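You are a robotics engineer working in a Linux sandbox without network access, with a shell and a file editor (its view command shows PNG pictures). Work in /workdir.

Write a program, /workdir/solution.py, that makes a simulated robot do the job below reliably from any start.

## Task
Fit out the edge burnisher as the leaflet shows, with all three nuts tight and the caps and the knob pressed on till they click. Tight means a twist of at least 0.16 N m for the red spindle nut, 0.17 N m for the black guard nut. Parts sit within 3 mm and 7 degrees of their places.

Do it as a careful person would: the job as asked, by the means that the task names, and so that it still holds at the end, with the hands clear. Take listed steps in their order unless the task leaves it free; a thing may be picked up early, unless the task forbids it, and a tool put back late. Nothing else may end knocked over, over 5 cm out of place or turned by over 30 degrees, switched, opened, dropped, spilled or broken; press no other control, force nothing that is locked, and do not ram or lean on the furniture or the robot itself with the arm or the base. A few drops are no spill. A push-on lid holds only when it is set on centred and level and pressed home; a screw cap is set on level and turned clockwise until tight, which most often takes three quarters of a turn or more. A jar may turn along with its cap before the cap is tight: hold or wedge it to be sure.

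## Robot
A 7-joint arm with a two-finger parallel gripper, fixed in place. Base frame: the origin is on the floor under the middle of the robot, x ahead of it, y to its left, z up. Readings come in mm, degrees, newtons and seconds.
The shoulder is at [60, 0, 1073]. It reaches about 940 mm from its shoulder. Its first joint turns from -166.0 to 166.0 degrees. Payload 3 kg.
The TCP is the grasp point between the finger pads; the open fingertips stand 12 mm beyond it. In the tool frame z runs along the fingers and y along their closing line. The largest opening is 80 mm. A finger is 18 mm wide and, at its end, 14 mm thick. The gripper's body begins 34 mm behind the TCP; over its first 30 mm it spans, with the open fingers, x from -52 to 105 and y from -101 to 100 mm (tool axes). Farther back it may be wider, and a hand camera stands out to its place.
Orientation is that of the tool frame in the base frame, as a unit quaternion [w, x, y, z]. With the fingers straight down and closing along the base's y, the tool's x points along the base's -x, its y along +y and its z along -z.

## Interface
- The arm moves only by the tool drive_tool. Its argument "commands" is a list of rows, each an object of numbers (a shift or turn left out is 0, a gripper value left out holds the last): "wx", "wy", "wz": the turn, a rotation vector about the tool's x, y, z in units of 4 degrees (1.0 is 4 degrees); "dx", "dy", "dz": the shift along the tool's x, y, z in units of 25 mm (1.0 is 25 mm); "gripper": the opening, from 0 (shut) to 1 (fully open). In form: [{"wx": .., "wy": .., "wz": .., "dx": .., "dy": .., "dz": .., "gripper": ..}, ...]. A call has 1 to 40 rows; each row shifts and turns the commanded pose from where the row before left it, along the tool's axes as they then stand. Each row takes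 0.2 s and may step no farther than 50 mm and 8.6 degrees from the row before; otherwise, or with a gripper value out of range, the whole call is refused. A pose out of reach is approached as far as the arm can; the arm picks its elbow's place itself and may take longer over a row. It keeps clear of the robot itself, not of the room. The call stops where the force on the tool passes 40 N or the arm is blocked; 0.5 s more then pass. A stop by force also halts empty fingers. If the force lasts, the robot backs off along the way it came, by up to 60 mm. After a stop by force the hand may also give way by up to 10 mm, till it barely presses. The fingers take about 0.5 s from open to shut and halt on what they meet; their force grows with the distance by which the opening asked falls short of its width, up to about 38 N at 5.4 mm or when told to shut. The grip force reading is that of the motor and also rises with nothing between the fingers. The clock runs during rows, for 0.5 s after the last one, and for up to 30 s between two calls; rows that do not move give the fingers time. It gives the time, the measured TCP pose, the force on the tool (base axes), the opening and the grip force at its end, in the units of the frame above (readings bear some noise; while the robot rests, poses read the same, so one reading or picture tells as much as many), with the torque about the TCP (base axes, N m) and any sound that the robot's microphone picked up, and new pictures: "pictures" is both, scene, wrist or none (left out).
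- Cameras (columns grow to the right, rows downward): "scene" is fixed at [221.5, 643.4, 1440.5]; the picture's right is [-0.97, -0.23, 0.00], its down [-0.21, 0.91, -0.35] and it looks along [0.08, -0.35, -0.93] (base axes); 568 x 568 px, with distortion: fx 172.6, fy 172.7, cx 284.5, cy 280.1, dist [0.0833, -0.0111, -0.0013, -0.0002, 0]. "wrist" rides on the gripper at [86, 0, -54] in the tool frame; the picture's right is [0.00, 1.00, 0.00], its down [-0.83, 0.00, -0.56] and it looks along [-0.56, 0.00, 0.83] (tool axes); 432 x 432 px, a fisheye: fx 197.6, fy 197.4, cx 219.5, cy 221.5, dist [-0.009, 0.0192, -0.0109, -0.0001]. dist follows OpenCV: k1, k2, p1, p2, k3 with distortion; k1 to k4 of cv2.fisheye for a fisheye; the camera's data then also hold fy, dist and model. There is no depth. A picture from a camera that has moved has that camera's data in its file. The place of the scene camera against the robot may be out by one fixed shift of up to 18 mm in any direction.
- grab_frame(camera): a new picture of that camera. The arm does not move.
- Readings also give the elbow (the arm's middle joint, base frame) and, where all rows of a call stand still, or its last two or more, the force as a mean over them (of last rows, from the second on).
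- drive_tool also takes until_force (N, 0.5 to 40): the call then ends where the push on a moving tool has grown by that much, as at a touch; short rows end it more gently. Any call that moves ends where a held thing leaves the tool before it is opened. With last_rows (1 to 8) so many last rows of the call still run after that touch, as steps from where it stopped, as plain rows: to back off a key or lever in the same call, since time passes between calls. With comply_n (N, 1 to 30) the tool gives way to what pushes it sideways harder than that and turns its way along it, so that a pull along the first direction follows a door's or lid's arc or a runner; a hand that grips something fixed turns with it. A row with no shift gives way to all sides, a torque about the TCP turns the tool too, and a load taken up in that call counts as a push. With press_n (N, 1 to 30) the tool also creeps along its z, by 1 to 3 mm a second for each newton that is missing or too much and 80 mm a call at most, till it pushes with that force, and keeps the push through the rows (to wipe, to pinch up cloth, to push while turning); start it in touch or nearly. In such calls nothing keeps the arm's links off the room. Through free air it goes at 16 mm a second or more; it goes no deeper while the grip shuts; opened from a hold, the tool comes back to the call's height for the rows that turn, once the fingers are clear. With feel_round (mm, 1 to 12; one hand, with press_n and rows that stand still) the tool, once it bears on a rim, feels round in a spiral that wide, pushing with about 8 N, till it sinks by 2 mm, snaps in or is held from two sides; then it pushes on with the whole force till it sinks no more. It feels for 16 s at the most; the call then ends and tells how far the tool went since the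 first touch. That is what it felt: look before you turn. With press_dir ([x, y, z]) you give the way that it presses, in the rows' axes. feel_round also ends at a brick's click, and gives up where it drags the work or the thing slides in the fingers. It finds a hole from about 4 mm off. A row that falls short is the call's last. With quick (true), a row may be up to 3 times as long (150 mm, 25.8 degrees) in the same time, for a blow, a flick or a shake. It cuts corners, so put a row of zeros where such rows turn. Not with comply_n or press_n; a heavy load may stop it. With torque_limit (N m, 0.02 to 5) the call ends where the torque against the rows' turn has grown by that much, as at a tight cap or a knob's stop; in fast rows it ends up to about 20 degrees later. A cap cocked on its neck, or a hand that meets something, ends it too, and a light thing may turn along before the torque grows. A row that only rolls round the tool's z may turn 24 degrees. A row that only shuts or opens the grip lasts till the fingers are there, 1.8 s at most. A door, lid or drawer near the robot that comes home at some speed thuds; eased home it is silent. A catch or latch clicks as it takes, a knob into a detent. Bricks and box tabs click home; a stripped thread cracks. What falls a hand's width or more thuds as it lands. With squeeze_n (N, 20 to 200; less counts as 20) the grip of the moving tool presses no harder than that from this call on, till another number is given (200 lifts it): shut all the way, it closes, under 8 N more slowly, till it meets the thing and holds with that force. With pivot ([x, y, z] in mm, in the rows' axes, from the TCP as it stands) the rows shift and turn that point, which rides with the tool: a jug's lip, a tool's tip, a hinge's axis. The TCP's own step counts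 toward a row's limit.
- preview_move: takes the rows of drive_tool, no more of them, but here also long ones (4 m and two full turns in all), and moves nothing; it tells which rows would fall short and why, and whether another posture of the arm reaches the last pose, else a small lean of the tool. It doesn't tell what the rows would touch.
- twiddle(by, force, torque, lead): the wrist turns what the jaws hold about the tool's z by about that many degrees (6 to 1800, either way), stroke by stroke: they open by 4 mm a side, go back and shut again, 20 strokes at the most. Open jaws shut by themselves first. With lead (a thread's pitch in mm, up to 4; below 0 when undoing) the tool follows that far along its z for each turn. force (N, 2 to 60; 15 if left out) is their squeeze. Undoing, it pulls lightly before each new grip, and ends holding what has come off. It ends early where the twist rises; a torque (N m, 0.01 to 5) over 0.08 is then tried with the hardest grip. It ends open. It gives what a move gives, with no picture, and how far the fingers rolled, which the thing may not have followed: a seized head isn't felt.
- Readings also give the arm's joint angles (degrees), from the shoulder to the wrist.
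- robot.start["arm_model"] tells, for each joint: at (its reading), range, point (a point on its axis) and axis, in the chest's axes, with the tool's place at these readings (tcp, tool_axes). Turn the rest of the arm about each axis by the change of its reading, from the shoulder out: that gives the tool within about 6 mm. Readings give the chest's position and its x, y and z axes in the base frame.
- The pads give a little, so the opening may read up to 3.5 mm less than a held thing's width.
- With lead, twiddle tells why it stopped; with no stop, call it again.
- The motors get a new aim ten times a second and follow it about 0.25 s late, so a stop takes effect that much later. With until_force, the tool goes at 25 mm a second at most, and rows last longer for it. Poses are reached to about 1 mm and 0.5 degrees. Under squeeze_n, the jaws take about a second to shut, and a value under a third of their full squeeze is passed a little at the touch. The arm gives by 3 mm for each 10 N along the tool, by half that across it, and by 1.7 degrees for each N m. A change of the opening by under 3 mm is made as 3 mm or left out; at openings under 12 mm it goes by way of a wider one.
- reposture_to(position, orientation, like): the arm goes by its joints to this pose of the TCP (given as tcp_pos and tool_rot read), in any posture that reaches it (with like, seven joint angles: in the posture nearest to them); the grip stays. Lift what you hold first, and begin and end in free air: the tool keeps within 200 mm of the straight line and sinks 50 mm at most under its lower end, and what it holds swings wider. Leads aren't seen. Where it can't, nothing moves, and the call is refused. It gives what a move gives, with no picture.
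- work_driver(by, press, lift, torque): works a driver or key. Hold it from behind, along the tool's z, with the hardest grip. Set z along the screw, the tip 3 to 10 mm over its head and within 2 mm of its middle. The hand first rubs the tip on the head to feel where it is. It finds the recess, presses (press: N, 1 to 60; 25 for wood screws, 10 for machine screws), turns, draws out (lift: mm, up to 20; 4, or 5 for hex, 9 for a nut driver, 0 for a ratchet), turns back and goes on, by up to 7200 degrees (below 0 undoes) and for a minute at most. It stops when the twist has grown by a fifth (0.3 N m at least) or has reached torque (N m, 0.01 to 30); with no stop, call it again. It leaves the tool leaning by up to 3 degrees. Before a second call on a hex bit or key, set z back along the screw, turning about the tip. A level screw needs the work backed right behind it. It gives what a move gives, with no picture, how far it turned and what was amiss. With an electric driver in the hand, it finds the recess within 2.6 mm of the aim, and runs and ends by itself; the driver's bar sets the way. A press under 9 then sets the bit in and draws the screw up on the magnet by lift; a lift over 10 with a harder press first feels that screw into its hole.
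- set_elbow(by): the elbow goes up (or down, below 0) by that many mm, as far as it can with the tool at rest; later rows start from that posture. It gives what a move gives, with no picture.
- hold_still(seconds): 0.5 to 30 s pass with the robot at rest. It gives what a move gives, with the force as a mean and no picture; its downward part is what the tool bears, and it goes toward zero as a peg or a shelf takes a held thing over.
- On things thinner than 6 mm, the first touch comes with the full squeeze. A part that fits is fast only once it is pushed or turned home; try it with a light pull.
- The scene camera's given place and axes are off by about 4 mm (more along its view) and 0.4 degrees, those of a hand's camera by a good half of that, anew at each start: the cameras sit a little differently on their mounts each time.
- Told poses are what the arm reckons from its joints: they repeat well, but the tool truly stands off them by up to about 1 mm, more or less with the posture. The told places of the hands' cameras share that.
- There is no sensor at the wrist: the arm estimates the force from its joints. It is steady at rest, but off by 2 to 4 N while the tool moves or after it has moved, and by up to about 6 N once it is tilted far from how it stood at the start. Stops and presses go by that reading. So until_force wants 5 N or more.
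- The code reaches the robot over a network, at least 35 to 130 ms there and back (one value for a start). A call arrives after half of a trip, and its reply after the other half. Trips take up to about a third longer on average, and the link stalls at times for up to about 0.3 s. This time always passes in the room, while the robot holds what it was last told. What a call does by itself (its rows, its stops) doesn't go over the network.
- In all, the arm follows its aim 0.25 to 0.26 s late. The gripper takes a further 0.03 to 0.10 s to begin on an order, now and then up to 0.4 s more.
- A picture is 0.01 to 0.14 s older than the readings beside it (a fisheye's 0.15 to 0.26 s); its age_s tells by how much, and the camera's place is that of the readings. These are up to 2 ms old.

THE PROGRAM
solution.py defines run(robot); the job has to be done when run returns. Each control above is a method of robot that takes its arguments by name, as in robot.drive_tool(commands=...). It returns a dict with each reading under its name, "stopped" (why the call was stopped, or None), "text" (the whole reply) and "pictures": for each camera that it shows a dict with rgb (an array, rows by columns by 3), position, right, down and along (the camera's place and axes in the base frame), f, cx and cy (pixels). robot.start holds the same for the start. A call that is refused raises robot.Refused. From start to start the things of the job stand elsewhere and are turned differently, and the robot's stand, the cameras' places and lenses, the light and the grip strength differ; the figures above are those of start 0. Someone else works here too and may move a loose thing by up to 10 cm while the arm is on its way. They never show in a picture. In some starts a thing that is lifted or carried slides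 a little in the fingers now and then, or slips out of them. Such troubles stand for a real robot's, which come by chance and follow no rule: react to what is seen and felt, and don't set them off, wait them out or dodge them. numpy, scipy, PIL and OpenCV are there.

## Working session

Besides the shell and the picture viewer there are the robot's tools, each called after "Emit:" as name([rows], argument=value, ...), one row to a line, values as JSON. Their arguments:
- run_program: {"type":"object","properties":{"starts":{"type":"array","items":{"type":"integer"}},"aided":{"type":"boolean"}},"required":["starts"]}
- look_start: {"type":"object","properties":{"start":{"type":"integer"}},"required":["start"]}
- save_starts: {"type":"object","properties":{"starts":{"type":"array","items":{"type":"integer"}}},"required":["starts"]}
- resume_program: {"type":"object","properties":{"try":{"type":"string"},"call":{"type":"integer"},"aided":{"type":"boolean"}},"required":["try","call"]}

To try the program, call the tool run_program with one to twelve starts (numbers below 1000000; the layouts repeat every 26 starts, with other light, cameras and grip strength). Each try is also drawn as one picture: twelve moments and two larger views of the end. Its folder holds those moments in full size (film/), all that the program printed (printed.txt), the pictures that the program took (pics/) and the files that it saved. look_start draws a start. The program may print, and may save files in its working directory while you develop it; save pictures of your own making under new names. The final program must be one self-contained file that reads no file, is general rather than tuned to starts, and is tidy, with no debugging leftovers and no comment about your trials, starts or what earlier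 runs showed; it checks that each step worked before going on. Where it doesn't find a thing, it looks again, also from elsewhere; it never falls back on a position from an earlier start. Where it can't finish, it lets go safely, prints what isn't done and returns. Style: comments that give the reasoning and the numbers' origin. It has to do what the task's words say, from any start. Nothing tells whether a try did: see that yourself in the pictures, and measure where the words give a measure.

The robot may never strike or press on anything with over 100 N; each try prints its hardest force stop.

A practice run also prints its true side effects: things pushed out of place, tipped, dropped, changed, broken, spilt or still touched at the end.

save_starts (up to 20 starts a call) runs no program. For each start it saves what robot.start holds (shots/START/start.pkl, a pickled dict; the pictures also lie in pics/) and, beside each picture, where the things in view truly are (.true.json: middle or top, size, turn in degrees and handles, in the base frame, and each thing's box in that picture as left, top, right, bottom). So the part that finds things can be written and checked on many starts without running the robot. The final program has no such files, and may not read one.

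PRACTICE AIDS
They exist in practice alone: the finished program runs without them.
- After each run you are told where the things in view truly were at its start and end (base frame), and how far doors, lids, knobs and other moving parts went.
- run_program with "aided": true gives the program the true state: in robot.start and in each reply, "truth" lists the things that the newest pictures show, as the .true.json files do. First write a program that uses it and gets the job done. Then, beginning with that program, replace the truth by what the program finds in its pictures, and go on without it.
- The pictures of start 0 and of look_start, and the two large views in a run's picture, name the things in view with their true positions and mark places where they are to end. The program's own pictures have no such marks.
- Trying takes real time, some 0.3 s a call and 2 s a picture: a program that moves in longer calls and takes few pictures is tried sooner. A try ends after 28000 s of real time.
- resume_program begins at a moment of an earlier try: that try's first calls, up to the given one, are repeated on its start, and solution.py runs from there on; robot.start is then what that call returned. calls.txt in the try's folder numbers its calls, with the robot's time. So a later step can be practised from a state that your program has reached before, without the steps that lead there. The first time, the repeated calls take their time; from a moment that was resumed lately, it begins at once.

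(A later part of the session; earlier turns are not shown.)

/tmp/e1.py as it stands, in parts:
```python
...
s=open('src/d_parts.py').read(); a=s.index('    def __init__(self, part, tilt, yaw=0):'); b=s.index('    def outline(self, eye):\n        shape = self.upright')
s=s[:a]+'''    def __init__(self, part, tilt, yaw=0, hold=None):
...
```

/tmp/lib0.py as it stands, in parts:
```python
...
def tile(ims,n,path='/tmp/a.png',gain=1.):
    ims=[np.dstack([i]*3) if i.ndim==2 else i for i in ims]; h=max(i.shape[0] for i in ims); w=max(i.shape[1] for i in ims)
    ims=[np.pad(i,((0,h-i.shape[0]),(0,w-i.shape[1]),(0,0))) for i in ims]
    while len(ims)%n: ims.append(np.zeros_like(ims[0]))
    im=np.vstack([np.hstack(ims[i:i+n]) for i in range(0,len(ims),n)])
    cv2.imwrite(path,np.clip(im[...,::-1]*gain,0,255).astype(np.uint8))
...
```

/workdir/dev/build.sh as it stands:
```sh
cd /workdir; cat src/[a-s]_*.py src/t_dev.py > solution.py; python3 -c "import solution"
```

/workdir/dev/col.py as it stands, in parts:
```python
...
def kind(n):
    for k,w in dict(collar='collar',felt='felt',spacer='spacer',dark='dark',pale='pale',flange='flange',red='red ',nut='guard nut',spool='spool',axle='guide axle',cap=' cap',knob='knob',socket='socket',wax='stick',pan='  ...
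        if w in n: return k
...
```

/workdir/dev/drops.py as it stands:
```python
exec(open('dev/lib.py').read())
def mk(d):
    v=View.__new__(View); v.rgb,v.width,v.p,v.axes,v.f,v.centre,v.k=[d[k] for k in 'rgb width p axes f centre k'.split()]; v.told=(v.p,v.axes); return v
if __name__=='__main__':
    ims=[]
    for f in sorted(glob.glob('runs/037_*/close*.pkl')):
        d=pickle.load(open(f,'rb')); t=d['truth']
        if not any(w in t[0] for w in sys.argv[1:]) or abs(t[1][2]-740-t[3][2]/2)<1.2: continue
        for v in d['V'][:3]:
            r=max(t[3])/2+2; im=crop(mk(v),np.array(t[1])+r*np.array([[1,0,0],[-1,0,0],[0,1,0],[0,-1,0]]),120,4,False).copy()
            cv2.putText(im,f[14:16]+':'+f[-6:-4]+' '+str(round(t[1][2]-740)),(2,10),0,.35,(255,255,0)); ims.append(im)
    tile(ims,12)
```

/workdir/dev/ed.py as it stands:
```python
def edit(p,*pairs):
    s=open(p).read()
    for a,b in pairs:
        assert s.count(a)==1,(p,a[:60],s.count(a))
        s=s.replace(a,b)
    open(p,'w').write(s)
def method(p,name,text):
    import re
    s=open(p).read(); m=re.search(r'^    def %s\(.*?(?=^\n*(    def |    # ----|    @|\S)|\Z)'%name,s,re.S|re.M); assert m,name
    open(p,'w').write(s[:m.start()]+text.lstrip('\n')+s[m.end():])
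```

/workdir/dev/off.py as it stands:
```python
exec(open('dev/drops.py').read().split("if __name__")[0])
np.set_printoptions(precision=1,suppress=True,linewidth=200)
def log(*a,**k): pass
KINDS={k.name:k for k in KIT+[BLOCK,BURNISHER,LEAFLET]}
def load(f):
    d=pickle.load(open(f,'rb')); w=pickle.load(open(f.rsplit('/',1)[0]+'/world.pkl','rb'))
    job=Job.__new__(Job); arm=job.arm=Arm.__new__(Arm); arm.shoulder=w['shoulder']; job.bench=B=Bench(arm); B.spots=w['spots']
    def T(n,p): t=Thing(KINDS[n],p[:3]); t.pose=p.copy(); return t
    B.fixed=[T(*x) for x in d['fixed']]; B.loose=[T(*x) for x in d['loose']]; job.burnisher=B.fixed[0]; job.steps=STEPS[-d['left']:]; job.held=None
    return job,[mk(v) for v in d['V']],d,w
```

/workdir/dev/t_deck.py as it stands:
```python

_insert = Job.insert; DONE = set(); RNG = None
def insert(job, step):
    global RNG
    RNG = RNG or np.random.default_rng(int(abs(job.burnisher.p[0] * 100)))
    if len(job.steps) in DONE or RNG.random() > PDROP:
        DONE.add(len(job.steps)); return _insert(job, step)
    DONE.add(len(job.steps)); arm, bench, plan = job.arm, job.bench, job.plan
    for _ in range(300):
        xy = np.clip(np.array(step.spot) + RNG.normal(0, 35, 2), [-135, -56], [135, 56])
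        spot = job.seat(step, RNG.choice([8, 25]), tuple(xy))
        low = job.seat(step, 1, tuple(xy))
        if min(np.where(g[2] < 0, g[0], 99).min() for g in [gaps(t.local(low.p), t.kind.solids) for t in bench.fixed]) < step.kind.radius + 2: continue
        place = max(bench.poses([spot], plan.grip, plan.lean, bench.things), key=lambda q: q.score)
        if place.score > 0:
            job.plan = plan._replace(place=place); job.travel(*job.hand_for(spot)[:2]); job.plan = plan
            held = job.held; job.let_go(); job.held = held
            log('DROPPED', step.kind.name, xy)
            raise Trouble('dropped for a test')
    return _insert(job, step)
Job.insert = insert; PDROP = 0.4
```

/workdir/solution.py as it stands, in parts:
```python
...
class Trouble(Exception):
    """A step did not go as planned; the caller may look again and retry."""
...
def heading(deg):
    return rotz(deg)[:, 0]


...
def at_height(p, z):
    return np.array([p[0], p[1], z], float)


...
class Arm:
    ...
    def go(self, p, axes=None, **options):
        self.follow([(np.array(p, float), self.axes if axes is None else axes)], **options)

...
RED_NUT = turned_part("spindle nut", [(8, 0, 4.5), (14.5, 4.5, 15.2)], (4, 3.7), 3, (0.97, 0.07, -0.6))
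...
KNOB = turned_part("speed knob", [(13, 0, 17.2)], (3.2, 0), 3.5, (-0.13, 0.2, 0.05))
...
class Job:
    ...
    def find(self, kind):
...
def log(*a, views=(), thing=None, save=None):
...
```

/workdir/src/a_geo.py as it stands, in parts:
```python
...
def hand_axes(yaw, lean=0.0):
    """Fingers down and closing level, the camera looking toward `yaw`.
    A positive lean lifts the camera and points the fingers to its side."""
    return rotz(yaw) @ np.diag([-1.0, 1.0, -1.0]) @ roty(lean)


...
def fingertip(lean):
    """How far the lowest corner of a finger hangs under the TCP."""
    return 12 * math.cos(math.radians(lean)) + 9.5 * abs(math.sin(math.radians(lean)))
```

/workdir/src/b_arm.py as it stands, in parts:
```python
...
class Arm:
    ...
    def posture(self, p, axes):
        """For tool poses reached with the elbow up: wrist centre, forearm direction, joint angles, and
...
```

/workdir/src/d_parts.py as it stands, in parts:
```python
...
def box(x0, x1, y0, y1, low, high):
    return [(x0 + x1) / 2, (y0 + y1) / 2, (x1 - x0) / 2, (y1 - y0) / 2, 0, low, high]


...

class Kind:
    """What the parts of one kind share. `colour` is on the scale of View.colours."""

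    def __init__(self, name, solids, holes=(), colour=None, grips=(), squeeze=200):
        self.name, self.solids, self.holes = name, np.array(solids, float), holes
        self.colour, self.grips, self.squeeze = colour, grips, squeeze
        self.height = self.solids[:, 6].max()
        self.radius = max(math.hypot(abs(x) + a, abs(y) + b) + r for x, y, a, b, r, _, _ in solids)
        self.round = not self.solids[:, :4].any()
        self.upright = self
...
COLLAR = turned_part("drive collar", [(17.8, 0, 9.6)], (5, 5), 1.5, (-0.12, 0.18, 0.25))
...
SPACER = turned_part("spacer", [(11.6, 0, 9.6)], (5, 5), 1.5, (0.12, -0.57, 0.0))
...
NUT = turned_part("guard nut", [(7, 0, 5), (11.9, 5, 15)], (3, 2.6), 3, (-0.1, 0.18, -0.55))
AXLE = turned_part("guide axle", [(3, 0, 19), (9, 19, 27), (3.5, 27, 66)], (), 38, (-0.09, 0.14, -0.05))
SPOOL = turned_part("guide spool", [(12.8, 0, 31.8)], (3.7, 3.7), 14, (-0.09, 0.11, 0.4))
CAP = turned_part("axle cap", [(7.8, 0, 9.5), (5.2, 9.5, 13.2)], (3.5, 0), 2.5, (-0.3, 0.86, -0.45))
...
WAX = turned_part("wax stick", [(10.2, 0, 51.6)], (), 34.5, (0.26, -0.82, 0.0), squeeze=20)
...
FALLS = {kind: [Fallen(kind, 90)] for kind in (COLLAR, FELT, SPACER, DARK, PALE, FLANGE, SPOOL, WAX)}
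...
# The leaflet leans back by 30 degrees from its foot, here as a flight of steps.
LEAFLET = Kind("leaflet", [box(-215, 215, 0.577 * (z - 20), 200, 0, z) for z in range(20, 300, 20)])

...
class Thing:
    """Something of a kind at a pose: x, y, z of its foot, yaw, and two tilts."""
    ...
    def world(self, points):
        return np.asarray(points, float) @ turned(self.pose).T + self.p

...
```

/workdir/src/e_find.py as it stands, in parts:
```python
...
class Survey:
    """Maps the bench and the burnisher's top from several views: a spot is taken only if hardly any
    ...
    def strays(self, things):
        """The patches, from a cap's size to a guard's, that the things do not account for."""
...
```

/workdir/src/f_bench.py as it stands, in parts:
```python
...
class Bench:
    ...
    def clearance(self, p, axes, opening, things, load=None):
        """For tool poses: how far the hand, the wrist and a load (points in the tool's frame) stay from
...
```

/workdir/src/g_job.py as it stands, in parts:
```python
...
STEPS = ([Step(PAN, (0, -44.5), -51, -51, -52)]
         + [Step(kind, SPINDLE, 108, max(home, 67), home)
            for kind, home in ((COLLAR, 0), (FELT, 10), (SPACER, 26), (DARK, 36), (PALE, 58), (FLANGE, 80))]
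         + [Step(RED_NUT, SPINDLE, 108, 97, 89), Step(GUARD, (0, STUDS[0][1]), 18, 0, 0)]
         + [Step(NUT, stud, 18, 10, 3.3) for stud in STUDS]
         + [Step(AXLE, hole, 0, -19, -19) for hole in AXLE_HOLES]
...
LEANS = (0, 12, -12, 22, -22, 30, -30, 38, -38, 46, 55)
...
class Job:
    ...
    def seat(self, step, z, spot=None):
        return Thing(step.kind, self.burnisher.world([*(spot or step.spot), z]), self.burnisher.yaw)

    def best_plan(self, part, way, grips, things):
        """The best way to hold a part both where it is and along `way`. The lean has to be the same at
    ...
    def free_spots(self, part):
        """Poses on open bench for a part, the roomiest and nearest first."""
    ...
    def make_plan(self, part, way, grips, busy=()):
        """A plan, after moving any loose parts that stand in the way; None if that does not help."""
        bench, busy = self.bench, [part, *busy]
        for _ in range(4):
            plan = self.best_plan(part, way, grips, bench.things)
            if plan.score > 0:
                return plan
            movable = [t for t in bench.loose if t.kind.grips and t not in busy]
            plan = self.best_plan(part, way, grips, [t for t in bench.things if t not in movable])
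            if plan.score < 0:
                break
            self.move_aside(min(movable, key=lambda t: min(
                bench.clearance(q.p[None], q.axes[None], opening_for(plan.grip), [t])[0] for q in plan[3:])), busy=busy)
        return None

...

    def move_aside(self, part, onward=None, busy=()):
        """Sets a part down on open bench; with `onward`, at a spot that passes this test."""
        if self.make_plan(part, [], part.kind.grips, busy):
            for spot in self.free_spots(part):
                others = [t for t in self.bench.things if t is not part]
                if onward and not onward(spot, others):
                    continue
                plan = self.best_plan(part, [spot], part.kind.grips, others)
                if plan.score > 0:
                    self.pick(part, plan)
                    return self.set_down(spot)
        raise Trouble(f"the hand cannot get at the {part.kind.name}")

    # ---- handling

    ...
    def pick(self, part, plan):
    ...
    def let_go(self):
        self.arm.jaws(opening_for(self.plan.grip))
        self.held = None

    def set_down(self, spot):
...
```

View /tmp/a.png

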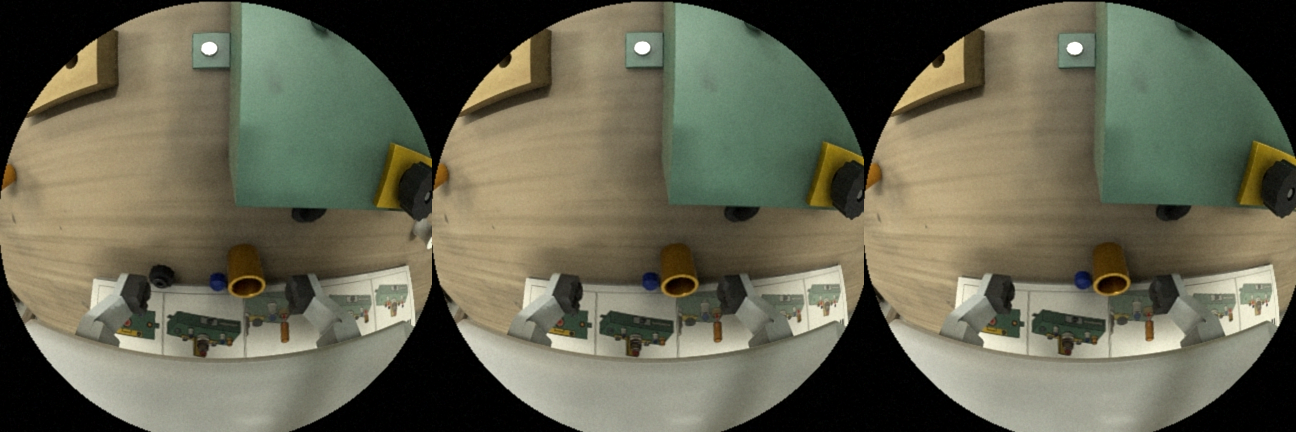

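```bash
cd /workdir && cat > /tmp/e4.py <<'EOF'
exec(open('dev/ed.py').read())
edit('src/d_parts.py',('''class Kind:
''','''def off_centre(grips):
    """The same grips with the part near the edge of the pads, for a part that lies against a wall."""
    return [grip._replace(x=grip.x + shift * heading(yaw)[0], y=grip.y + shift * heading(yaw)[1], yaws=[yaw])
            for grip in grips for yaw in grip.yaws if yaw % 30 == 0 for shift in (6.5, -6.5)]


class Kind:
'''))
method('src/g_job.py','move_aside','''
    def move_aside(self, part, onward=None, busy=()):
        """Sets a part down on open bench; with `onward`, at a spot that passes this test."""
        for grips in (part.kind.grips, off_centre(part.kind.grips)):
            for spot in self.free_spots(part) if self.make_plan(part, [], grips, busy) else ():
                others = [t for t in self.bench.things if t is not part]
                if onward and not onward(spot, others):
                    continue
                plan = self.best_plan(part, [spot], grips, others)
                if plan.score > 0:
                    self.pick(part, plan)
                    return self.set_down(spot)
        raise Trouble(f"the hand cannot get at the {part.kind.name}")
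''')
EOF
python3 /tmp/e4.py && cat > dev/t_left.py <<'EOF'

_fb = Job.find_burnisher; _init = Job.__init__
def fb(job):
    views = _fb(job); job.bench.fixed += [job.seat(s, s.home) for s in STEPS[:-LEFT]]; return views
def init(job, robot):
    _init(job, robot); job.steps = STEPS[-LEFT:]; job.arm.go(at_height(job.arm.p, 1050), opening=80.0)
Job.find_burnisher = fb; Job.__init__ = init
EOF
sh dev/build.sh && cat dev/t_deck.py dev/t_left.py >> solution.py; echo "LEFT=4; PDROP=1" >> solution.py; sed -n 1352,1360p runs/041_start44/calls.txt
```

```text
1352 2849.7 s drive_tool
1353 2851.3 s drive_tool
1354 2851.4 s grab_frame
1355 2853.8 s drive_tool
1356 2855.4 s drive_tool
1357 2855.5 s grab_frame
1358 2869.5 s drive_tool
1359 2871.8 s drive_tool
1360 2871.8 s grab_frame
```

Emit:
resume_program(try="041_start44", call=1357, aided=true)

```text
start 44: the program ran to its end; ended at 3903 s after 543 calls; force stops 5, the hardest at 88 N; side effects: none; picture: runs/042_start44/film.png
truly, at the start (base frame, mm): steel drive collar middle [242.0, 455.0, 745.0], turned 67.0 degrees; white felt wheel middle [50.0, 571.0, 748.0], turned -113.0 degrees; brass wheel spacer middle [292.0, 337.0, 745.0], turned 71.0 degrees; dark wide-groove wheel middle [346.0, 606.0, 751.0], turned -60.0 degrees; pale three-groove wheel middle [133.0, 487.0, 751.0], turned 98.0 degrees; black top flange middle [369.0, 195.0, 744.0], turned 53.0 degrees; grey dust pan middle [209.0, 657.0, 757.0], turned -154.0 degrees; yellow guard middle [544.0, 98.0, 786.0], turned 154.0 degrees; steel guide axle middle [481.0, 217.0, 773.0], turned -177.0 degrees; white guide spool middle [484.0, 539.0, 756.0], turned 126.0 degrees; steel guide axle middle [750.0, -42.0, 773.0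], turned 169.0 degrees; white guide spool middle [300.0, 275.0, 756.0], turned -164.0 degrees; brass wax socket middle [665.0, 403.0, 758.0], turned -16.0 degrees; orange wax stick middle [763.0, 168.0, 766.0], turned 172.0 degrees; red spindle nut middle [466.0, 590.0, 747.0], turned 32.0 degrees; blue axle cap middle [819.0, 76.0, 746.0], turned 2.0 degrees
truly, at the end (base frame, mm): steel drive collar middle [497.0, 473.0, 758.0], turned -45.0 degrees; white felt wheel middle [462.0, 391.0, 808.0], turned 160.0 degrees; dark wide-groove wheel middle [352.0, 622.0, 751.0], turned -60.0 degrees; pale three-groove wheel middle [462.0, 391.0, 837.0], turned 48.0 degrees; black top flange middle [432.0, 446.0, 804.0], turned 73.0 degrees; grey dust pan middle [232.0, 658.0, 757.0], turned 103.0 degrees; yellow guard middle [497.0, 427.0, 846.0], turned -45.0 degrees; steel guide axle middle [481.0, 217.0, 773.0], turned -177.0 degrees; white guide spool middle [376.0, 411.0, 824.0], turned -174.0 degrees; white guide spool middle [483.0, 304.0, 816.0], turned -134.0 degrees; brass wax socket middle [372.0, 476.0, 798.0], turned 11.0 degrees; orange wax stick middle [373.0, 476.0, 810.0], turned 116.0 degrees; red spindle nut middle [462.0, 391.0, 897.0], turned -19.0 degrees; blue axle cap middle [481.0, 305.0, 838.0], turned 21.0 degrees; black guard nut middle [634.0, -51.0, 747.0], turned -173.0 degrees; blue axle cap middle [376.0, 411.0, 847.0], turned 105.0 degrees
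```

```bash
cd /workdir && grep -E "DROPPED|TROUBLE| new |closer|resurvey|stand |STOPPED| grip " runs/042_start44/log.txt | sed 's/ at \[.*//; s/[()]//g; s/, True//g' | grep -v "for a test" | cut -c1-150; ls runs/042_start44/s*.pkl runs/041_start44/s*.pkl
```

```text
2979 c50  new block 0 False [643.72 198.18 740 134.93 0 0]
3006 c60 p002 grip 0.63 z 740.85 w 15.00 lean 0 score 17.26 9.90 ERR [180.7 36.1 -90.5]
3015 c64  DROPPED axle cap [-100.49 -56]
3015 c65  STOPPED drive_tool stopped in row 1: the force on the tool passed its limit at 56 N the readings are from after the stop; the commanded pose
3064 c99  new axle cap 0 True [350.78 426.51 800 -45.05 0 0]
3094 c105 p003 closer 2 [0.52, 0, 0, 0.39, 1, 198, 0.36, 1, 19, 0.36, 1, 15] ERR [-130.1 121.9 -31.4]
3094 c105  resurvey 
3115 c115 p006 grip 0.32 z 800.35 w 15.10 lean 0 score 9.50 9.90 ERR [-130.6 121 -31]
3169 c152 p011 grip 0.20 z 740.72 w 26.90 lean 0 score 18.50 12.50
3180 c156  DROPPED speed knob [135 -38.21]
3242 c195  new speed knob 0 True [547.31 162.42 740 -45.05 0 0]
3283 c205 p012 closer 2 [0.41, 0, 0, 0.33, 2, 0, 0.29, 1, 240, 0.28, 1, 237]
3283 c205  resurvey 
3306 c217 p015 grip 0.27 z 739.80 w 26.50 lean 0 score 18.50 12.50
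3358 c252 p020 grip 0.54 z 740.20 w 27.60 lean 0 score 18.50 8.50 ERR [-0.3 0.5 0.2]
3367 c256  DROPPED wax socket [-135 -10]
3415 c291  new wax socket 90 False [372.7 472.26 800 78.66 0 0]
3445 c297 p021 closer 2 [0.26, 1, 163, 0.26, 1, 161, 0.24, 1, -17, 0.23, 2, 0] ERR [-3.9 0.8 5.8]
3445 c297  resurvey 
3465 c307 p024 grip 0.18 z 800.39 w 27.40 lean 30 score 7.50 9.81 ERR [-4.9 4.4 6.2]
3466 c309  STOPPED drive_tool stopped in row 24: the held thing left the tool; the commanded pose is now the measured one
3471 c309  TROUBLE wax socket: stopped in row 24: the held thing left the tool
3521 c344  new wax socket 90 False [217.31 583.95 740 258.63 0 0]
3551 c352 p025 closer 2 [0.47, 1, -1, 0.4, 1, 179, 0.31, 1, 348, 0.31, 1, 12] ERR [-0.3 0.5 -0.2]
3551 c352  resurvey 
3564 c360  TROUBLE wax socket: the hand met something over the wax socket
3612 c392  new wax socket 90 False [219.87 583.38 740 79.67 0 0]
3645 c400 p028 closer 2 [0.49, 1, 178, 0.45, 1, -2, 0.29, 1, 167, 0.29, 1, 272] ERR [-1.1 0.6 -0.2]
3645 c400  resurvey 
3668 c412 p031 grip 0.50 z 740.84 w 27.40 lean -26 score 18.50 18.50 ERR [-0.9 -0.7 0.6]
3681 c418  stand -26 [-210 64] False 0.09 w 27.40
3703 c428 p032 closer 2 [0.46, 0, 0, 0.39, 1, 289, 0.37, 1, 289, 0.32, 2, 0] ERR [-0.2 0.7 0]
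3719 c438 p035 grip 0.57 z 740.95 w 27.60 lean 0 score 18.50 8.50 ERR [-0.3 0.1 0.9]
3758 c462 p040 grip 0.50 z 739.91 w 20.20 lean 0 score 18.50 9.50 ERR [0.4 -0.5 -0.3]
3767 c466  DROPPED wax stick [-123.29 -44.01]
3827 c507  new wax stick 0 True [247.5 488.31 740 -45.05 0 0]
3858 c515 p041 closer 2 [0.49, 0, 0, 0.16, 1, 26, 0.16, 1, 206, 0.14, 1, 3] ERR [0.4 0.2 -0.2]
3858 c515  resurvey 
3880 c527 p044 grip 0.51 z 739.85 w 20.20 lean 0 score 18.50 9.50 ERR [0.2 0.1 -0.4]
runs/041_start44/s0054.pkl
runs/041_start44/s0227.pkl
runs/041_start44/s0331.pkl
runs/041_start44/s0524.pkl
runs/041_start44/s0614.pkl
runs/041_start44/s0893.pkl
runs/041_start44/s1205.pkl
runs/041_start44/s1242.pkl
runs/041_start44/s1281.pkl
runs/041_start44/s1318.pkl
runs/041_start44/s1357.pkl
runs/041_start44/s1394.pkl
runs/041_start44/s1431.pkl
runs/042_start44/s0050.pkl
runs/042_start44/s0099.pkl
runs/042_start44/s0195.pkl
runs/042_start44/s0291.pkl
runs/042_start44/s0344.pkl
runs/042_start44/s0392.pkl
runs/042_start44/s0507.pkl
```

```bash
cd /workdir && cat > /tmp/v.py <<'EOF'
exec(open('dev/off.py').read())
import time
job,V,d,w=load('runs/041_start44/s1205.pkl'); b=job.burnisher; B=job.bench
cap=Thing(CAP,[703.4,410.2,740],b.yaw)
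t=time.time(); p=job.best_plan(cap,[],off_centre(CAP.grips),B.fixed); print(p.score,p.lean,p.grip,time.time()-t)
for k in (CAP,NUT,SPACER,COLLAR,WAX,FALLS[CAP][0],FALLS[WAX][0],FALLS[SPOOL][0],FALLS[AXLE][0]):
    r=k.upright.radius; out=[]
    for xy,yaw in (((0,197-r),90),((-100,-71-r),90),((-30,71+r),90),((150+r,40),0),((-150-r,-40),0)):
        t=Thing(k,b.world([*xy,-60]),b.yaw+yaw); out.append([round(job.best_plan(t,[],g,B.fixed).score) for g in (k.grips,off_centre(k.grips))])
    print(k.name,k is not k.upright,out)
ims=[]
for f in ('041_start44/s0054','041_start44/s0524','041_start44/s0893','041_start44/s1205','042_start44/s0099','042_start44/s0507'):
    job,V,d,w=load(f'runs/{f}.pkl'); S=Survey(V,job.burnisher); im=np.dstack([S.low*120]*3).astype(np.uint8)
    for p in S.strays(job.bench.things):
        im[((p[:,1]+300)/2).astype(int),((p[:,0]+700)/2).astype(int)]=(255,0,0)
    ims.append(cv2.resize(im[100:200,260:440][::-1],None,fx=2.4,fy=2.4,interpolation=0))
tile(ims,3)
EOF
dev/py /tmp/v.py
```

```text
-1 None None 1.1104023456573486
axle cap False [[-1, -1], [-1, -1], [-1, -1], [-1, -1], [-1, -1]]
guard nut False [[-1, -1], [-1, -1], [-1, -1], [-1, -1], [-1, -1]]
spacer False [[-1, -1], [-1, -1], [-1, -1], [-1, -1], [-1, -1]]
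drive collar False [[-1, -1], [-1, -1], [-1, -1], [-1, -1], [-1, -1]]
wax stick False [[9, 10], [-1, 12], [-1, -1], [-1, 12], [-1, 8]]
axle cap True [[-1, -1], [-1, -1], [-1, -1], [-1, -1], [-1, -1]]
wax stick True [[-1, -1], [-1, -1], [-1, -1], [-1, -1], [-1, -1]]
guide spool True [[-1, -1], [-1, -1], [-1, -1], [-1, -1], [-1, -1]]
guide axle True [[-1, -1], [-1, -1], [-1, -1], [-1, -1], [-1, -1]]
```

View /tmp/a.png

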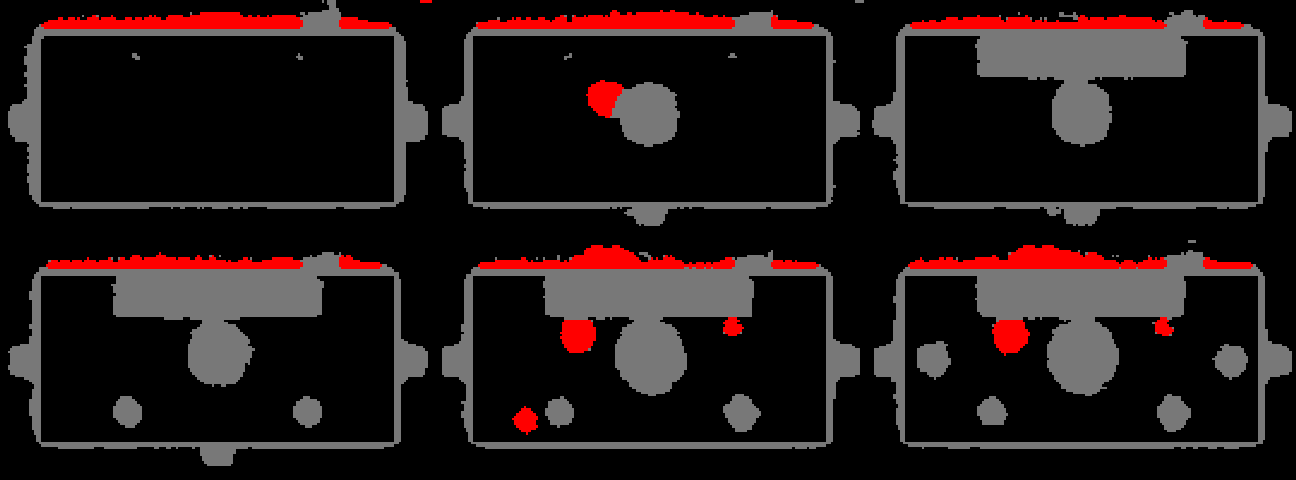

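```bash
cd /workdir && cat > /tmp/v.py <<'EOF'
exec(open('dev/off.py').read())
job,V,d,w=load('runs/041_start44/s1205.pkl'); b=job.burnisher; B=job.bench
print('leans',LEANS)
for name,xy,n in (('leaf',(100,193),90),('front',(-110,-71),90),('back',(-110,71),270),('right',(150,55),180),('left',(-150,-55),0)):
    for yaw in (n,n+180):
        row=[]
        for lean in LEANS:
            ds=np.arange(0,80,1.); p=b.world(np.array([*xy,-60+1.5+fingertip(lean)])-ds[:,None]*heading(n)); ax=np.tile(hand_axes(b.yaw+yaw,lean),(len(ds),1,1))
            c=B.clearance(p,ax,36,B.fixed); r=job.arm.posture(p,ax)[3]
            ok=c>2.9; row.append((str(int(ds[ok][0])) if ok.any() else '-')+('' if r[20]>2 else '!'))
        print(name,yaw,row)
EOF
dev/py /tmp/v.py
```

```text
leans (0, 12, -12, 22, -22, 30, -30, 38, -38, 46, 55)
leaf 90 ['-', '43', '-', '58!', '-', '-!', '-!', '-!', '-!', '-!', '-!']
leaf 270 ['-', '-', '-', '-', '-!', '-!', '-!', '-!', '-!', '-!', '-!']
front 90 ['56', '66', '17', '78', '17!', '-', '18!', '-', '-!', '-', '-']
front 270 ['34', '17', '-', '17!', '-', '18!', '-', '18!', '-', '19!', '-!']
back 270 ['-', '-', '-', '-', '-', '-!', '-', '-!', '-!', '-!', '-!']
back 450 ['31', '16', '-', '17', '-', '18', '-!', '-!', '-!', '-!', '-!']
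right 180 ['56', '66', '16', '78', '17', '-', '18', '-', '-', '-', '-']
right 360 ['47', '16', '-', '17', '-!', '18', '-!', '18', '-!', '19', '-']
left 0 ['56', '66', '16!', '78', '17!', '-', '18!', '-', '-!', '-', '-']
left 180 ['50', '37', '-', '17', '-', '18', '-', '18', '-', '19', '-']
```

```bash
cd /workdir && cat > /tmp/e5.py <<'EOF'
exec(open('dev/ed.py').read())
edit('src/d_parts.py',('(6.5, -6.5)','(7, -7)'),
('''LEAFLET = Kind("leaflet", [box(-215, 215, 0.577 * (z - 20), 200, 0, z) for z in range(20, 300, 20)])''',
'''LEVELS = [0, 3, 6, 10, *range(20, 300, 20)]
LEAFLET = Kind("leaflet", [box(-215, 215, 0.577 * below, 200, 0, z) for below, z in zip(LEVELS, LEVELS[1:])])'''))
edit('dev/t_deck.py',('held = job.held; job.let_go(); job.held = held','job.let_go(); job.reached = plan.place'))
EOF
python3 /tmp/e5.py; cat > /tmp/v.py <<'EOF'
exec(open('dev/off.py').read())
job,V,d,w=load('runs/041_start44/s1205.pkl'); b=job.burnisher; B=job.bench
cap=Thing(CAP,[703.4,410.2,740],b.yaw)
p=job.best_plan(cap,[],off_centre(CAP.grips),B.fixed); print(p.score,p.lean,p.grip)
for k in (CAP,NUT,COLLAR,FALLS[SPOOL][0]):
    r=k.upright.radius; out=[]
    for xy,yaw in (((200,194-r),90),((-120,-71-r),90),((-110,71+r),90),((150+r,55),0),((-150-r,-55),0)):
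        t=Thing(k,b.world([*xy,-60]),b.yaw+yaw); out.append([round(job.best_plan(t,[],g,B.fixed).score) for g in (k.grips,off_centre(k.grips))])
    print(k.name,k is not k.upright,out)
EOF
dev/py /tmp/v.py
```

```text
-1 None None
axle cap False [[-1, 7], [-1, -1], [-1, -1], [-1, -1], [-1, -1]]
guard nut False [[-1, 11], [-1, 5], [-1, 10], [-1, 10], [-1, 8]]
drive collar False [[8, 15], [3, 11], [9, 16], [-1, -1], [-1, -1]]
guide spool True [[-1, 10], [-1, 6], [-1, 11], [-1, 9], [-1, 6]]
```

```bash
cd /workdir && cat > dev/t_off.py <<'EOF'

_place = Job.place; OFF = set()
def place(job, step):
    global LEANS
    if len(job.steps) not in OFF and step.kind in (COLLAR, SPACER, NUT, CAP, KNOB, RED_NUT, WAX):
        OFF.add(len(job.steps)); part = job.find(step.kind); keep = LEANS; LEANS = [(22, 30), (-22, -12)][len(job.steps) % 2]
        try: plan, spot = next(((p, s) for s in job.free_spots(part) for p in [job.best_plan(part, [s], off_centre(part.kind.grips), job.bench.things)] if p.score > 0), (None, None))
        finally: LEANS = keep
        if plan: log('OFFCENTRE', step.kind.name); job.pick(part, plan); job.set_down(spot)
    return _place(job, step)
Job.place = place
EOF
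sh dev/build.sh && cat dev/t_deck.py dev/t_off.py >> solution.py; echo "PDROP=0.35" >> solution.py
```

```text
(no output)
```

Emit:
run_program(starts=[41,56,57,58,59,60], aided=true)

```text
start 41: the program ran to its end; ended at 3386 s after 1644 calls; force stops 0; side effects: none; picture: runs/043_start41/film.png
truly, at the start (base frame, mm): steel drive collar middle [169.0, 448.0, 745.0], turned 41.0 degrees; white felt wheel middle [414.0, 656.0, 748.0], turned 74.0 degrees; brass wheel spacer middle [364.0, 746.0, 745.0], turned 22.0 degrees; dark wide-groove wheel middle [111.0, 536.0, 751.0], turned 60.0 degrees; pale three-groove wheel middle [285.0, 792.0, 751.0], turned 167.0 degrees; black top flange middle [361.0, 260.0, 744.0], turned -31.0 degrees; grey dust pan middle [217.0, 691.0, 757.0], turned -45.0 degrees; yellow guard middle [824.0, 430.0, 786.0], turned -48.0 degrees; steel guide axle middle [733.0, 264.0, 773.0], turned -27.0 degrees; white guide spool middle [309.0, 288.0, 756.0], turned -92.0 degrees; steel guide axle middle [661.0, 303.0, 773.0], turned 33.0 degrees; white guide spool middle [513.0, 524.0, 756.0], turned 120.0 degrees; brass wax socket middle [609.0, 11.0, 758.0], turned -79.0 degrees; orange wax stick middle [677.0, 371.0, 766.0], turned 87.0 degrees; red spindle nut middle [244.0, 499.0, 747.0], turned -104.0 degrees; blue axle cap middle [482.0, 122.0, 746.0], turned -161.0 degrees
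truly, at the end (base frame, mm): white felt wheel middle [426.0, 426.0, 818.0], turned 135.0 degrees; dark wide-groove wheel middle [426.0, 426.0, 847.0], turned -90.0 degrees; pale three-groove wheel middle [427.0, 426.0, 869.0], turned -140.0 degrees; black top flange middle [426.0, 426.0, 884.0], turned -62.0 degrees; grey dust pan middle [393.0, 394.0, 765.0], turned -45.0 degrees; yellow guard middle [460.0, 462.0, 846.0], turned 135.0 degrees; white guide spool middle [446.0, 340.0, 824.0], turned -172.0 degrees; white guide spool middle [340.0, 446.0, 824.0], turned -19.0 degrees; brass wax socket middle [337.0, 512.0, 798.0], turned -29.0 degrees; orange wax stick middle [337.0, 512.0, 810.0], turned 137.0 degrees; red spindle nut middle [426.0, 426.0, 897.0], turned -119.0 degrees; blue axle cap middle [340.0, 446.0, 847.0], turned 168.0 degrees; black guard nut middle [510.0, 414.0, 811.0], turned -110.0 degrees; blue axle cap middle [446.0, 340.0, 847.0], turned -103.0 degrees; black guard nut middle [414.0, 510.0, 811.0], turned 75.0 degrees; grey speed knob middle [512.0, 337.0, 809.0], turned 17.0 degrees

start 56: the program ran to its end; ended at 2175 s after 999 calls; force stops 0; side effects: none; picture: runs/043_start56/film.png
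truly, at the start (base frame, mm): steel drive collar middle [468.0, 160.0, 745.0], turned -151.0 degrees; white felt wheel middle [460.0, 370.0, 748.0], turned 122.0 degrees; brass wheel spacer middle [515.0, 485.0, 745.0], turned 173.0 degrees; dark wide-groove wheel middle [645.0, 342.0, 751.0], turned 169.0 degrees; pale three-groove wheel middle [560.0, 333.0, 751.0], turned 27.0 degrees; black top flange middle [464.0, -17.0, 744.0], turned 124.0 degrees; grey dust pan middle [736.0, 458.0, 757.0], turned -73.0 degrees; yellow guard middle [756.0, -199.0, 786.0], turned 173.0 degrees; steel guide axle middle [397.0, -356.0, 773.0], turned 135.0 degrees; white guide spool middle [767.0, 86.0, 756.0], turned 48.0 degrees; steel guide axle middle [549.0, -256.0, 773.0], turned 150.0 degrees; white guide spool middle [726.0, -71.0, 756.0], turned 125.0 degrees; brass wax socket middle [419.0, 231.0, 758.0], turned 57.0 degrees; orange wax stick middle [556.0, -384.0, 766.0], turned 43.0 degrees; red spindle nut middle [784.0, 301.0, 747.0], turned 84.0 degrees; black guard nut middle [775.0, -135.0, 747.0], turned -135.0 degrees
truly, at the end (base frame, mm): white felt wheel middle [603.0, 100.0, 818.0], turned 92.0 degrees; dark wide-groove wheel middle [603.0, 100.0, 847.0], turned 170.0 degrees; pale three-groove wheel middle [603.0, 101.0, 869.0], turned -81.0 degrees; black top flange middle [603.0, 100.0, 884.0], turned -176.0 degrees; grey dust pan middle [556.0, 99.0, 765.0], turned -90.0 degrees; yellow guard middle [654.0, 101.0, 846.0], turned 90.0 degrees; steel guide axle middle [397.0, -356.0, 773.0], turned 135.0 degrees; white guide spool middle [767.0, 86.0, 756.0], turned 48.0 degrees; steel guide axle middle [549.0, -256.0, 773.0], turned 150.0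 degrees; white guide spool middle [726.0, -71.0, 756.0], turned 125.0 degrees; brass wax socket middle [419.0, 231.0, 758.0], turned 57.0 degrees; orange wax stick middle [556.0, -384.0, 766.0], turned 43.0 degrees; red spindle nut middle [603.0, 100.0, 897.0], turned -73.0 degrees; blue axle cap middle [836.0, -249.0, 746.0], turned -78.0 degrees; black guard nut middle [600.0, 222.0, 792.0], turned 61.0 degrees; blue axle cap middle [488.0, -93.0, 746.0], turned -129.0 degrees
Stopped: the hand cannot get at the guard nut. Not done: guard nut, guide axle, guide axle, guide spool, guide spool, axle cap, axle cap, speed knob, wax socket, wax stick

start 57: the program ran to its end; ended at 3297 s after 1519 calls; force stops 0; side effects: none; picture: runs/043_start57/film.png
truly, at the start (base frame, mm): steel drive collar middle [275.0, 364.0, 745.0], turned 161.0 degrees; white felt wheel middle [299.0, 511.0, 748.0], turned 144.0 degrees; brass wheel spacer middle [144.0, 641.0, 745.0], turned 16.0 degrees; dark wide-groove wheel middle [555.0, 544.0, 751.0], turned -8.0 degrees; pale three-groove wheel middle [268.0, 832.0, 751.0], turned -24.0 degrees; black top flange middle [323.0, 429.0, 744.0], turned -1.0 degrees; grey dust pan middle [376.0, 696.0, 757.0], turned 96.0 degrees; yellow guard middle [829.0, 150.0, 786.0], turned 129.0 degrees; steel guide axle middle [621.0, 498.0, 773.0], turned 147.0 degrees; white guide spool middle [375.0, 250.0, 756.0], turned 43.0 degrees; steel guide axle middle [571.0, 245.0, 773.0], turned 20.0 degrees; white guide spool middle [663.0, 467.0, 756.0], turned 67.0 degrees; brass wax socket middle [335.0, 566.0, 758.0], turned -131.0 degrees; orange wax stick middle [701.0, 110.0, 766.0], turned -100.0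 degrees; red spindle nut middle [203.0, 543.0, 747.0], turned -48.0 degrees; blue axle cap middle [633.0, 52.0, 746.0], turned 128.0 degrees
truly, at the end (base frame, mm): white felt wheel middle [498.0, 426.0, 818.0], turned 44.0 degrees; dark wide-groove wheel middle [497.0, 427.0, 847.0], turned -93.0 degrees; pale three-groove wheel middle [497.0, 427.0, 869.0], turned 67.0 degrees; black top flange middle [497.0, 427.0, 884.0], turned -110.0 degrees; grey dust pan middle [464.0, 394.0, 765.0], turned -45.0 degrees; yellow guard middle [532.0, 463.0, 846.0], turned -45.0 degrees; steel guide axle middle [481.0, 366.0, 808.0], turned 43.0 degrees; white guide spool middle [375.0, 250.0, 756.0], turned 43.0 degrees; steel guide axle middle [516.0, 340.0, 814.0], turned 59.0 degrees; white guide spool middle [663.0, 467.0, 756.0], turned 67.0 degrees; brass wax socket middle [335.0, 566.0, 758.0], turned -131.0 degrees; orange wax stick middle [701.0, 110.0, 766.0], turned -100.0 degrees; red spindle nut middle [497.0, 426.0, 897.0], turned -71.0 degrees; blue axle cap middle [633.0, 52.0, 746.0], turned 128.0 degrees; black guard nut middle [581.0, 414.0, 811.0], turned -29.0 degrees; blue axle cap middle [730.0, 294.0, 746.0], turned -23.0 degrees
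Stopped: the hand cannot get at the guide axle. Not done: guide axle, guide spool, guide spool, axle cap, axle cap, speed knob, wax socket, wax stick

start 58: the program ran to its end; ended at 2994 s after 1527 calls; force stops 1, the hardest at 40 N; side effects: none; picture: runs/043_start58/film.png
truly, at the start (base frame, mm): steel drive collar middle [99.0, 670.0, 745.0], turned -86.0 degrees; white felt wheel middle [-29.0, 820.0, 748.0], turned 83.0 degrees; brass wheel spacer middle [226.0, 662.0, 745.0], turned -144.0 degrees; dark wide-groove wheel middle [83.0, 510.0, 751.0], turned -134.0 degrees; pale three-groove wheel middle [267.0, 793.0, 751.0], turned 17.0 degrees; black top flange middle [191.0, 483.0, 744.0], turned -96.0 degrees; grey dust pan middle [173.0, 851.0, 757.0], turned -33.0 degrees; yellow guard middle [474.0, 604.0, 786.0], turned -51.0 degrees; steel guide axle middle [417.0, 265.0, 773.0], turned 79.0 degrees; white guide spool middle [244.0, 411.0, 756.0], turned 24.0 degrees; steel guide axle middle [713.0, 514.0, 773.0], turned -33.0 degrees; white guide spool middle [496.0, 137.0, 756.0], turned -41.0 degrees; brass wax socket middle [401.0, 155.0, 758.0], turned 85.0 degrees; orange wax stick middle [649.0, 357.0, 766.0], turned 174.0 degrees; red spindle nut middle [295.0, 715.0, 747.0], turned 12.0 degrees; blue axle cap middle [579.0, -1.0, 746.0], turned -176.0 degrees
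truly, at the end (base frame, mm): white felt wheel middle [355.0, 497.0, 818.0], turned -17.0 degrees; dark wide-groove wheel middle [356.0, 497.0, 847.0], turned -162.0 degrees; pale three-groove wheel middle [356.0, 497.0, 869.0], turned 76.0 degrees; black top flange middle [356.0, 497.0, 884.0], turned 64.0 degrees; grey dust pan middle [323.0, 464.0, 765.0], turned -45.0 degrees; yellow guard middle [392.0, 533.0, 846.0], turned -45.0 degrees; white guide spool middle [270.0, 517.0, 824.0], turned 93.0 degrees; white guide spool middle [376.0, 411.0, 824.0], turned -153.0 degrees; brass wax socket middle [401.0, 155.0, 758.0], turned 85.0 degrees; orange wax stick middle [649.0, 357.0, 766.0], turned 174.0 degrees; red spindle nut middle [356.0, 497.0, 897.0], turned 17.0 degrees; blue axle cap middle [375.0, 411.0, 847.0], turned -126.0 degrees; black guard nut middle [343.0, 581.0, 811.0], turned -178.0 degrees; blue axle cap middle [269.0, 517.0, 847.0], turned -58.0 degrees; black guard nut middle [439.0, 484.0, 811.0], turned 93.0 degrees; grey speed knob middle [413.0, 360.0, 808.0], turned 79.0 degrees
Stopped: stopped in row 2: the force on the tool passed its limit at 40 N (the readings are from after the stop). Not done: speed knob, wax socket, wax stick

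start 59: the program ran to its end; ended at 2558 s after 1293 calls; force stops 0; side effects: none; picture: runs/043_start59/film.png
truly, at the start (base frame, mm): steel drive collar middle [462.0, 241.0, 745.0], turned 5.0 degrees; white felt wheel middle [40.0, 717.0, 748.0], turned 162.0 degrees; brass wheel spacer middle [179.0, 472.0, 745.0], turned -117.0 degrees; dark wide-groove wheel middle [450.0, 699.0, 751.0], turned -92.0 degrees; pale three-groove wheel middle [140.0, 697.0, 751.0], turned 169.0 degrees; black top flange middle [343.0, 726.0, 744.0], turned 94.0 degrees; grey dust pan middle [202.0, 553.0, 757.0], turned 42.0 degrees; yellow guard middle [690.0, 441.0, 786.0], turned 163.0 degrees; steel guide axle middle [600.0, 225.0, 780.0], turned -152.0 degrees; white guide spool middle [568.0, 143.0, 756.0], turned 77.0 degrees; steel guide axle middle [833.0, 317.0, 773.0], turned -15.0 degrees; white guide spool middle [502.0, 287.0, 756.0], turned -56.0 degrees; brass wax socket middle [257.0, 382.0, 758.0], turned -59.0 degrees; orange wax stick middle [691.0, 310.0, 766.0], turned -54.0 degrees; red spindle nut middle [567.0, 541.0, 747.0], turned 68.0 degrees; black guard nut middle [724.0, 33.0, 747.0], turned -46.0 degrees
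truly, at the end (base frame, mm): white felt wheel middle [462.0, 462.0, 818.0], turned 42.0 degrees; dark wide-groove wheel middle [462.0, 462.0, 847.0], turned -64.0 degrees; pale three-groove wheel middle [462.0, 462.0, 869.0], turned -72.0 degrees; black top flange middle [462.0, 462.0, 884.0], turned 74.0 degrees; grey dust pan middle [429.0, 429.0, 765.0], turned -45.0 degrees; yellow guard middle [497.0, 496.0, 846.0], turned -45.0 degrees; white guide spool middle [375.0, 481.0, 824.0], turned -3.0 degrees; white guide spool middle [482.0, 376.0, 824.0], turned 4.0 degrees; brass wax socket middle [372.0, 547.0, 798.0], turned -60.0 degrees; orange wax stick middle [372.0, 546.0, 810.0], turned 176.0 degrees; red spindle nut middle [462.0, 462.0, 897.0], turned -108.0 degrees; blue axle cap middle [375.0, 482.0, 847.0], turned -120.0 degrees; black guard nut middle [449.0, 545.0, 811.0], turned 17.0 degrees; blue axle cap middle [482.0, 376.0, 847.0], turned 135.0 degrees; black guard nut middle [545.0, 449.0, 811.0], turned 42.0 degrees; grey speed knob middle [547.0, 372.0, 809.0], turned -25.0 degrees

start 60: the program ran to its end; ended at 2962 s after 1356 calls; force stops 0; side effects: none; picture: runs/043_start60/film.png
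truly, at the start (base frame, mm): steel drive collar middle [56.0, 486.0, 745.0], turned -146.0 degrees; white felt wheel middle [-1.0, 624.0, 748.0], turned 162.0 degrees; brass wheel spacer middle [142.0, 777.0, 745.0], turned 151.0 degrees; dark wide-groove wheel middle [150.0, 633.0, 751.0], turned 65.0 degrees; pale three-groove wheel middle [238.0, 506.0, 751.0], turned -19.0 degrees; black top flange middle [280.0, 335.0, 744.0], turned -138.0 degrees; grey dust pan middle [384.0, 668.0, 757.0], turned 33.0 degrees; yellow guard middle [711.0, -27.0, 786.0], turned -56.0 degrees; steel guide axle middle [346.0, 336.0, 773.0], turned 77.0 degrees; white guide spool middle [615.0, 454.0, 756.0], turned 28.0 degrees; steel guide axle middle [789.0, 264.0, 773.0], turned -135.0 degrees; white guide spool middle [363.0, 253.0, 756.0], turned 38.0 degrees; brass wax socket middle [703.0, 260.0, 758.0], turned -151.0 degrees; orange wax stick middle [607.0, 306.0, 766.0], turned -21.0 degrees; red spindle nut middle [232.0, 404.0, 747.0], turned -149.0 degrees; blue axle cap middle [801.0, 191.0, 746.0], turned 151.0 degrees
truly, at the end (base frame, mm): white felt wheel middle [461.0, 391.0, 818.0], turned 91.0 degrees; dark wide-groove wheel middle [461.0, 391.0, 847.0], turned 17.0 degrees; pale three-groove wheel middle [462.0, 391.0, 869.0], turned -132.0 degrees; black top flange middle [461.0, 391.0, 884.0], turned -129.0 degrees; grey dust pan middle [429.0, 358.0, 765.0], turned -45.0 degrees; yellow guard middle [497.0, 426.0, 846.0], turned -45.0 degrees; steel guide axle middle [435.0, 348.0, 808.0], turned 75.0 degrees; white guide spool middle [615.0, 454.0, 756.0], turned 28.0 degrees; steel guide axle middle [481.0, 305.0, 814.0], turned -65.0 degrees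; white guide spool middle [559.0, 65.0, 756.0], turned 8.0 degrees; brass wax socket middle [703.0, 260.0, 758.0], turned -151.0 degrees; orange wax stick middle [607.0, 306.0, 766.0], turned -21.0 degrees; red spindle nut middle [462.0, 391.0, 897.0], turned 158.0 degrees; blue axle cap middle [801.0, 191.0, 746.0], turned 151.0 degrees; black guard nut middle [449.0, 474.0, 811.0], turned 153.0 degrees; blue axle cap middle [517.0, 142.0, 746.0], turned -63.0 degrees
Stopped: the hand cannot get at the guide axle. Not done: guide axle, guide spool, guide spool, axle cap, axle cap, speed knob, wax socket, wax stick
```

```bash
cd /workdir; for s in 41 56 57 58 59 60; do echo "-- $s"; grep -E -A1 " new (guard [0-9]|dust pan)|DROPPED guard \[" runs/043_start$s/log.txt | grep -E "new (guard [0-9]|dust)|closer|DROPPED" | sed 's/[()]//g' | cut -c1-150; done
```

```text
-- 41
76 c51  new guard 0 False [825.29 429.38 740 132.06 0 0]
109 c54  new dust pan 0 False [217.28 690.44 740 315.01 0 0]
140 c68 p000 closer 3 [0.5, 445, 0, 0, 0.37, 307, 2, 180, 0.25, 374, 1, 267, 0.22, 435, 1, 99] ERR [0.4 -0.2 0]
-- 56
81 c53  new guard 0 False [756.72 -197.99 740 172.79 0 0]
127 c62 p000 closer 1 [0.63, 176, 0, 180, 0.59, 200, 0, 0, 0.2, 130, 2, 2, 0.21, 166, 1, 3] ERR [0.5 2 0]
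127 c62  new dust pan 0 False [735.63 460.13 740 -72.02 0 0]
143 c70 p001 closer 2 [0.45, 281, 0, -1, 0.39, 192, 2, 179, 0.22, 223, 1, 80, 0.18, 195, 2, 275] ERR [-1 1.2 0]
-- 57
76 c53  new guard 0 False [829 149.74 740 129.26 0 0]
121 c61  new dust pan 87 False [376.69 696.13 740 276.36 0 0]
142 c72 p000 closer 3 [0.41, 439, 0, 180, 0.39, 298, 2, 0, 0.16, 311, 2, 269, 0.18, 450, 0, 89] ERR [0.2 0.1 0]
-- 58
75 c51  new guard 0 False [473.94 603.87 740 308.65 0 0]
124 c62 p000 closer 3 [0.5, 525, 0, 0, 0.37, 465, 0, 180, 0.14, 424, 2, 4, 0.12, 505, 2, 184] ERR [-0.2 -0.2 0]
124 c62  new dust pan 0 False [172.96 851.97 740 -32.57 0 0]
140 c70 p001 closer 2 [0.48, 295, 0, -1, 0.33, 207, 2, 179, 0.22, 235, 1, -14, 0.22, 235, 1, 79] ERR [0.4 -0.1 0]
-- 59
74 c51  new guard 0 False [690.38 440.32 740 163.3 0 0]
117 c57 p000 closer 2 [0.54, 348, 0, 0, 0.43, 354, 0, 180, 0.19, 288, 2, 96, 0.12, 291, 2, 263] ERR [-0.3 -0.9 0]
117 c57  new dust pan 0 False [202.42 552.75 740 41.69 0 0]
142 c68 p001 closer 2 [0.48, 304, 0, 0, 0.42, 216, 2, 180, 0.23, 230, 1, 260, 0.18, 211, 2, 89] ERR [0.6 -0.1 0]
-- 60
74 c51  new guard 0 False [711.52 -26.82 740 303.8 0 0]
132 c66  new dust pan 0 False [384.5 667.68 740 32.46 0 0]
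156 c79 p000 closer 3 [0.44, 459, 0, 0, 0.42, 321, 2, 180, 0.23, 442, 1, 11, 0.22, 344, 1, 260] ERR [0.1 -0.6 0]
319 c173  new dust pan 87 False [304.1 629.5 740 135.07 0 0]
```

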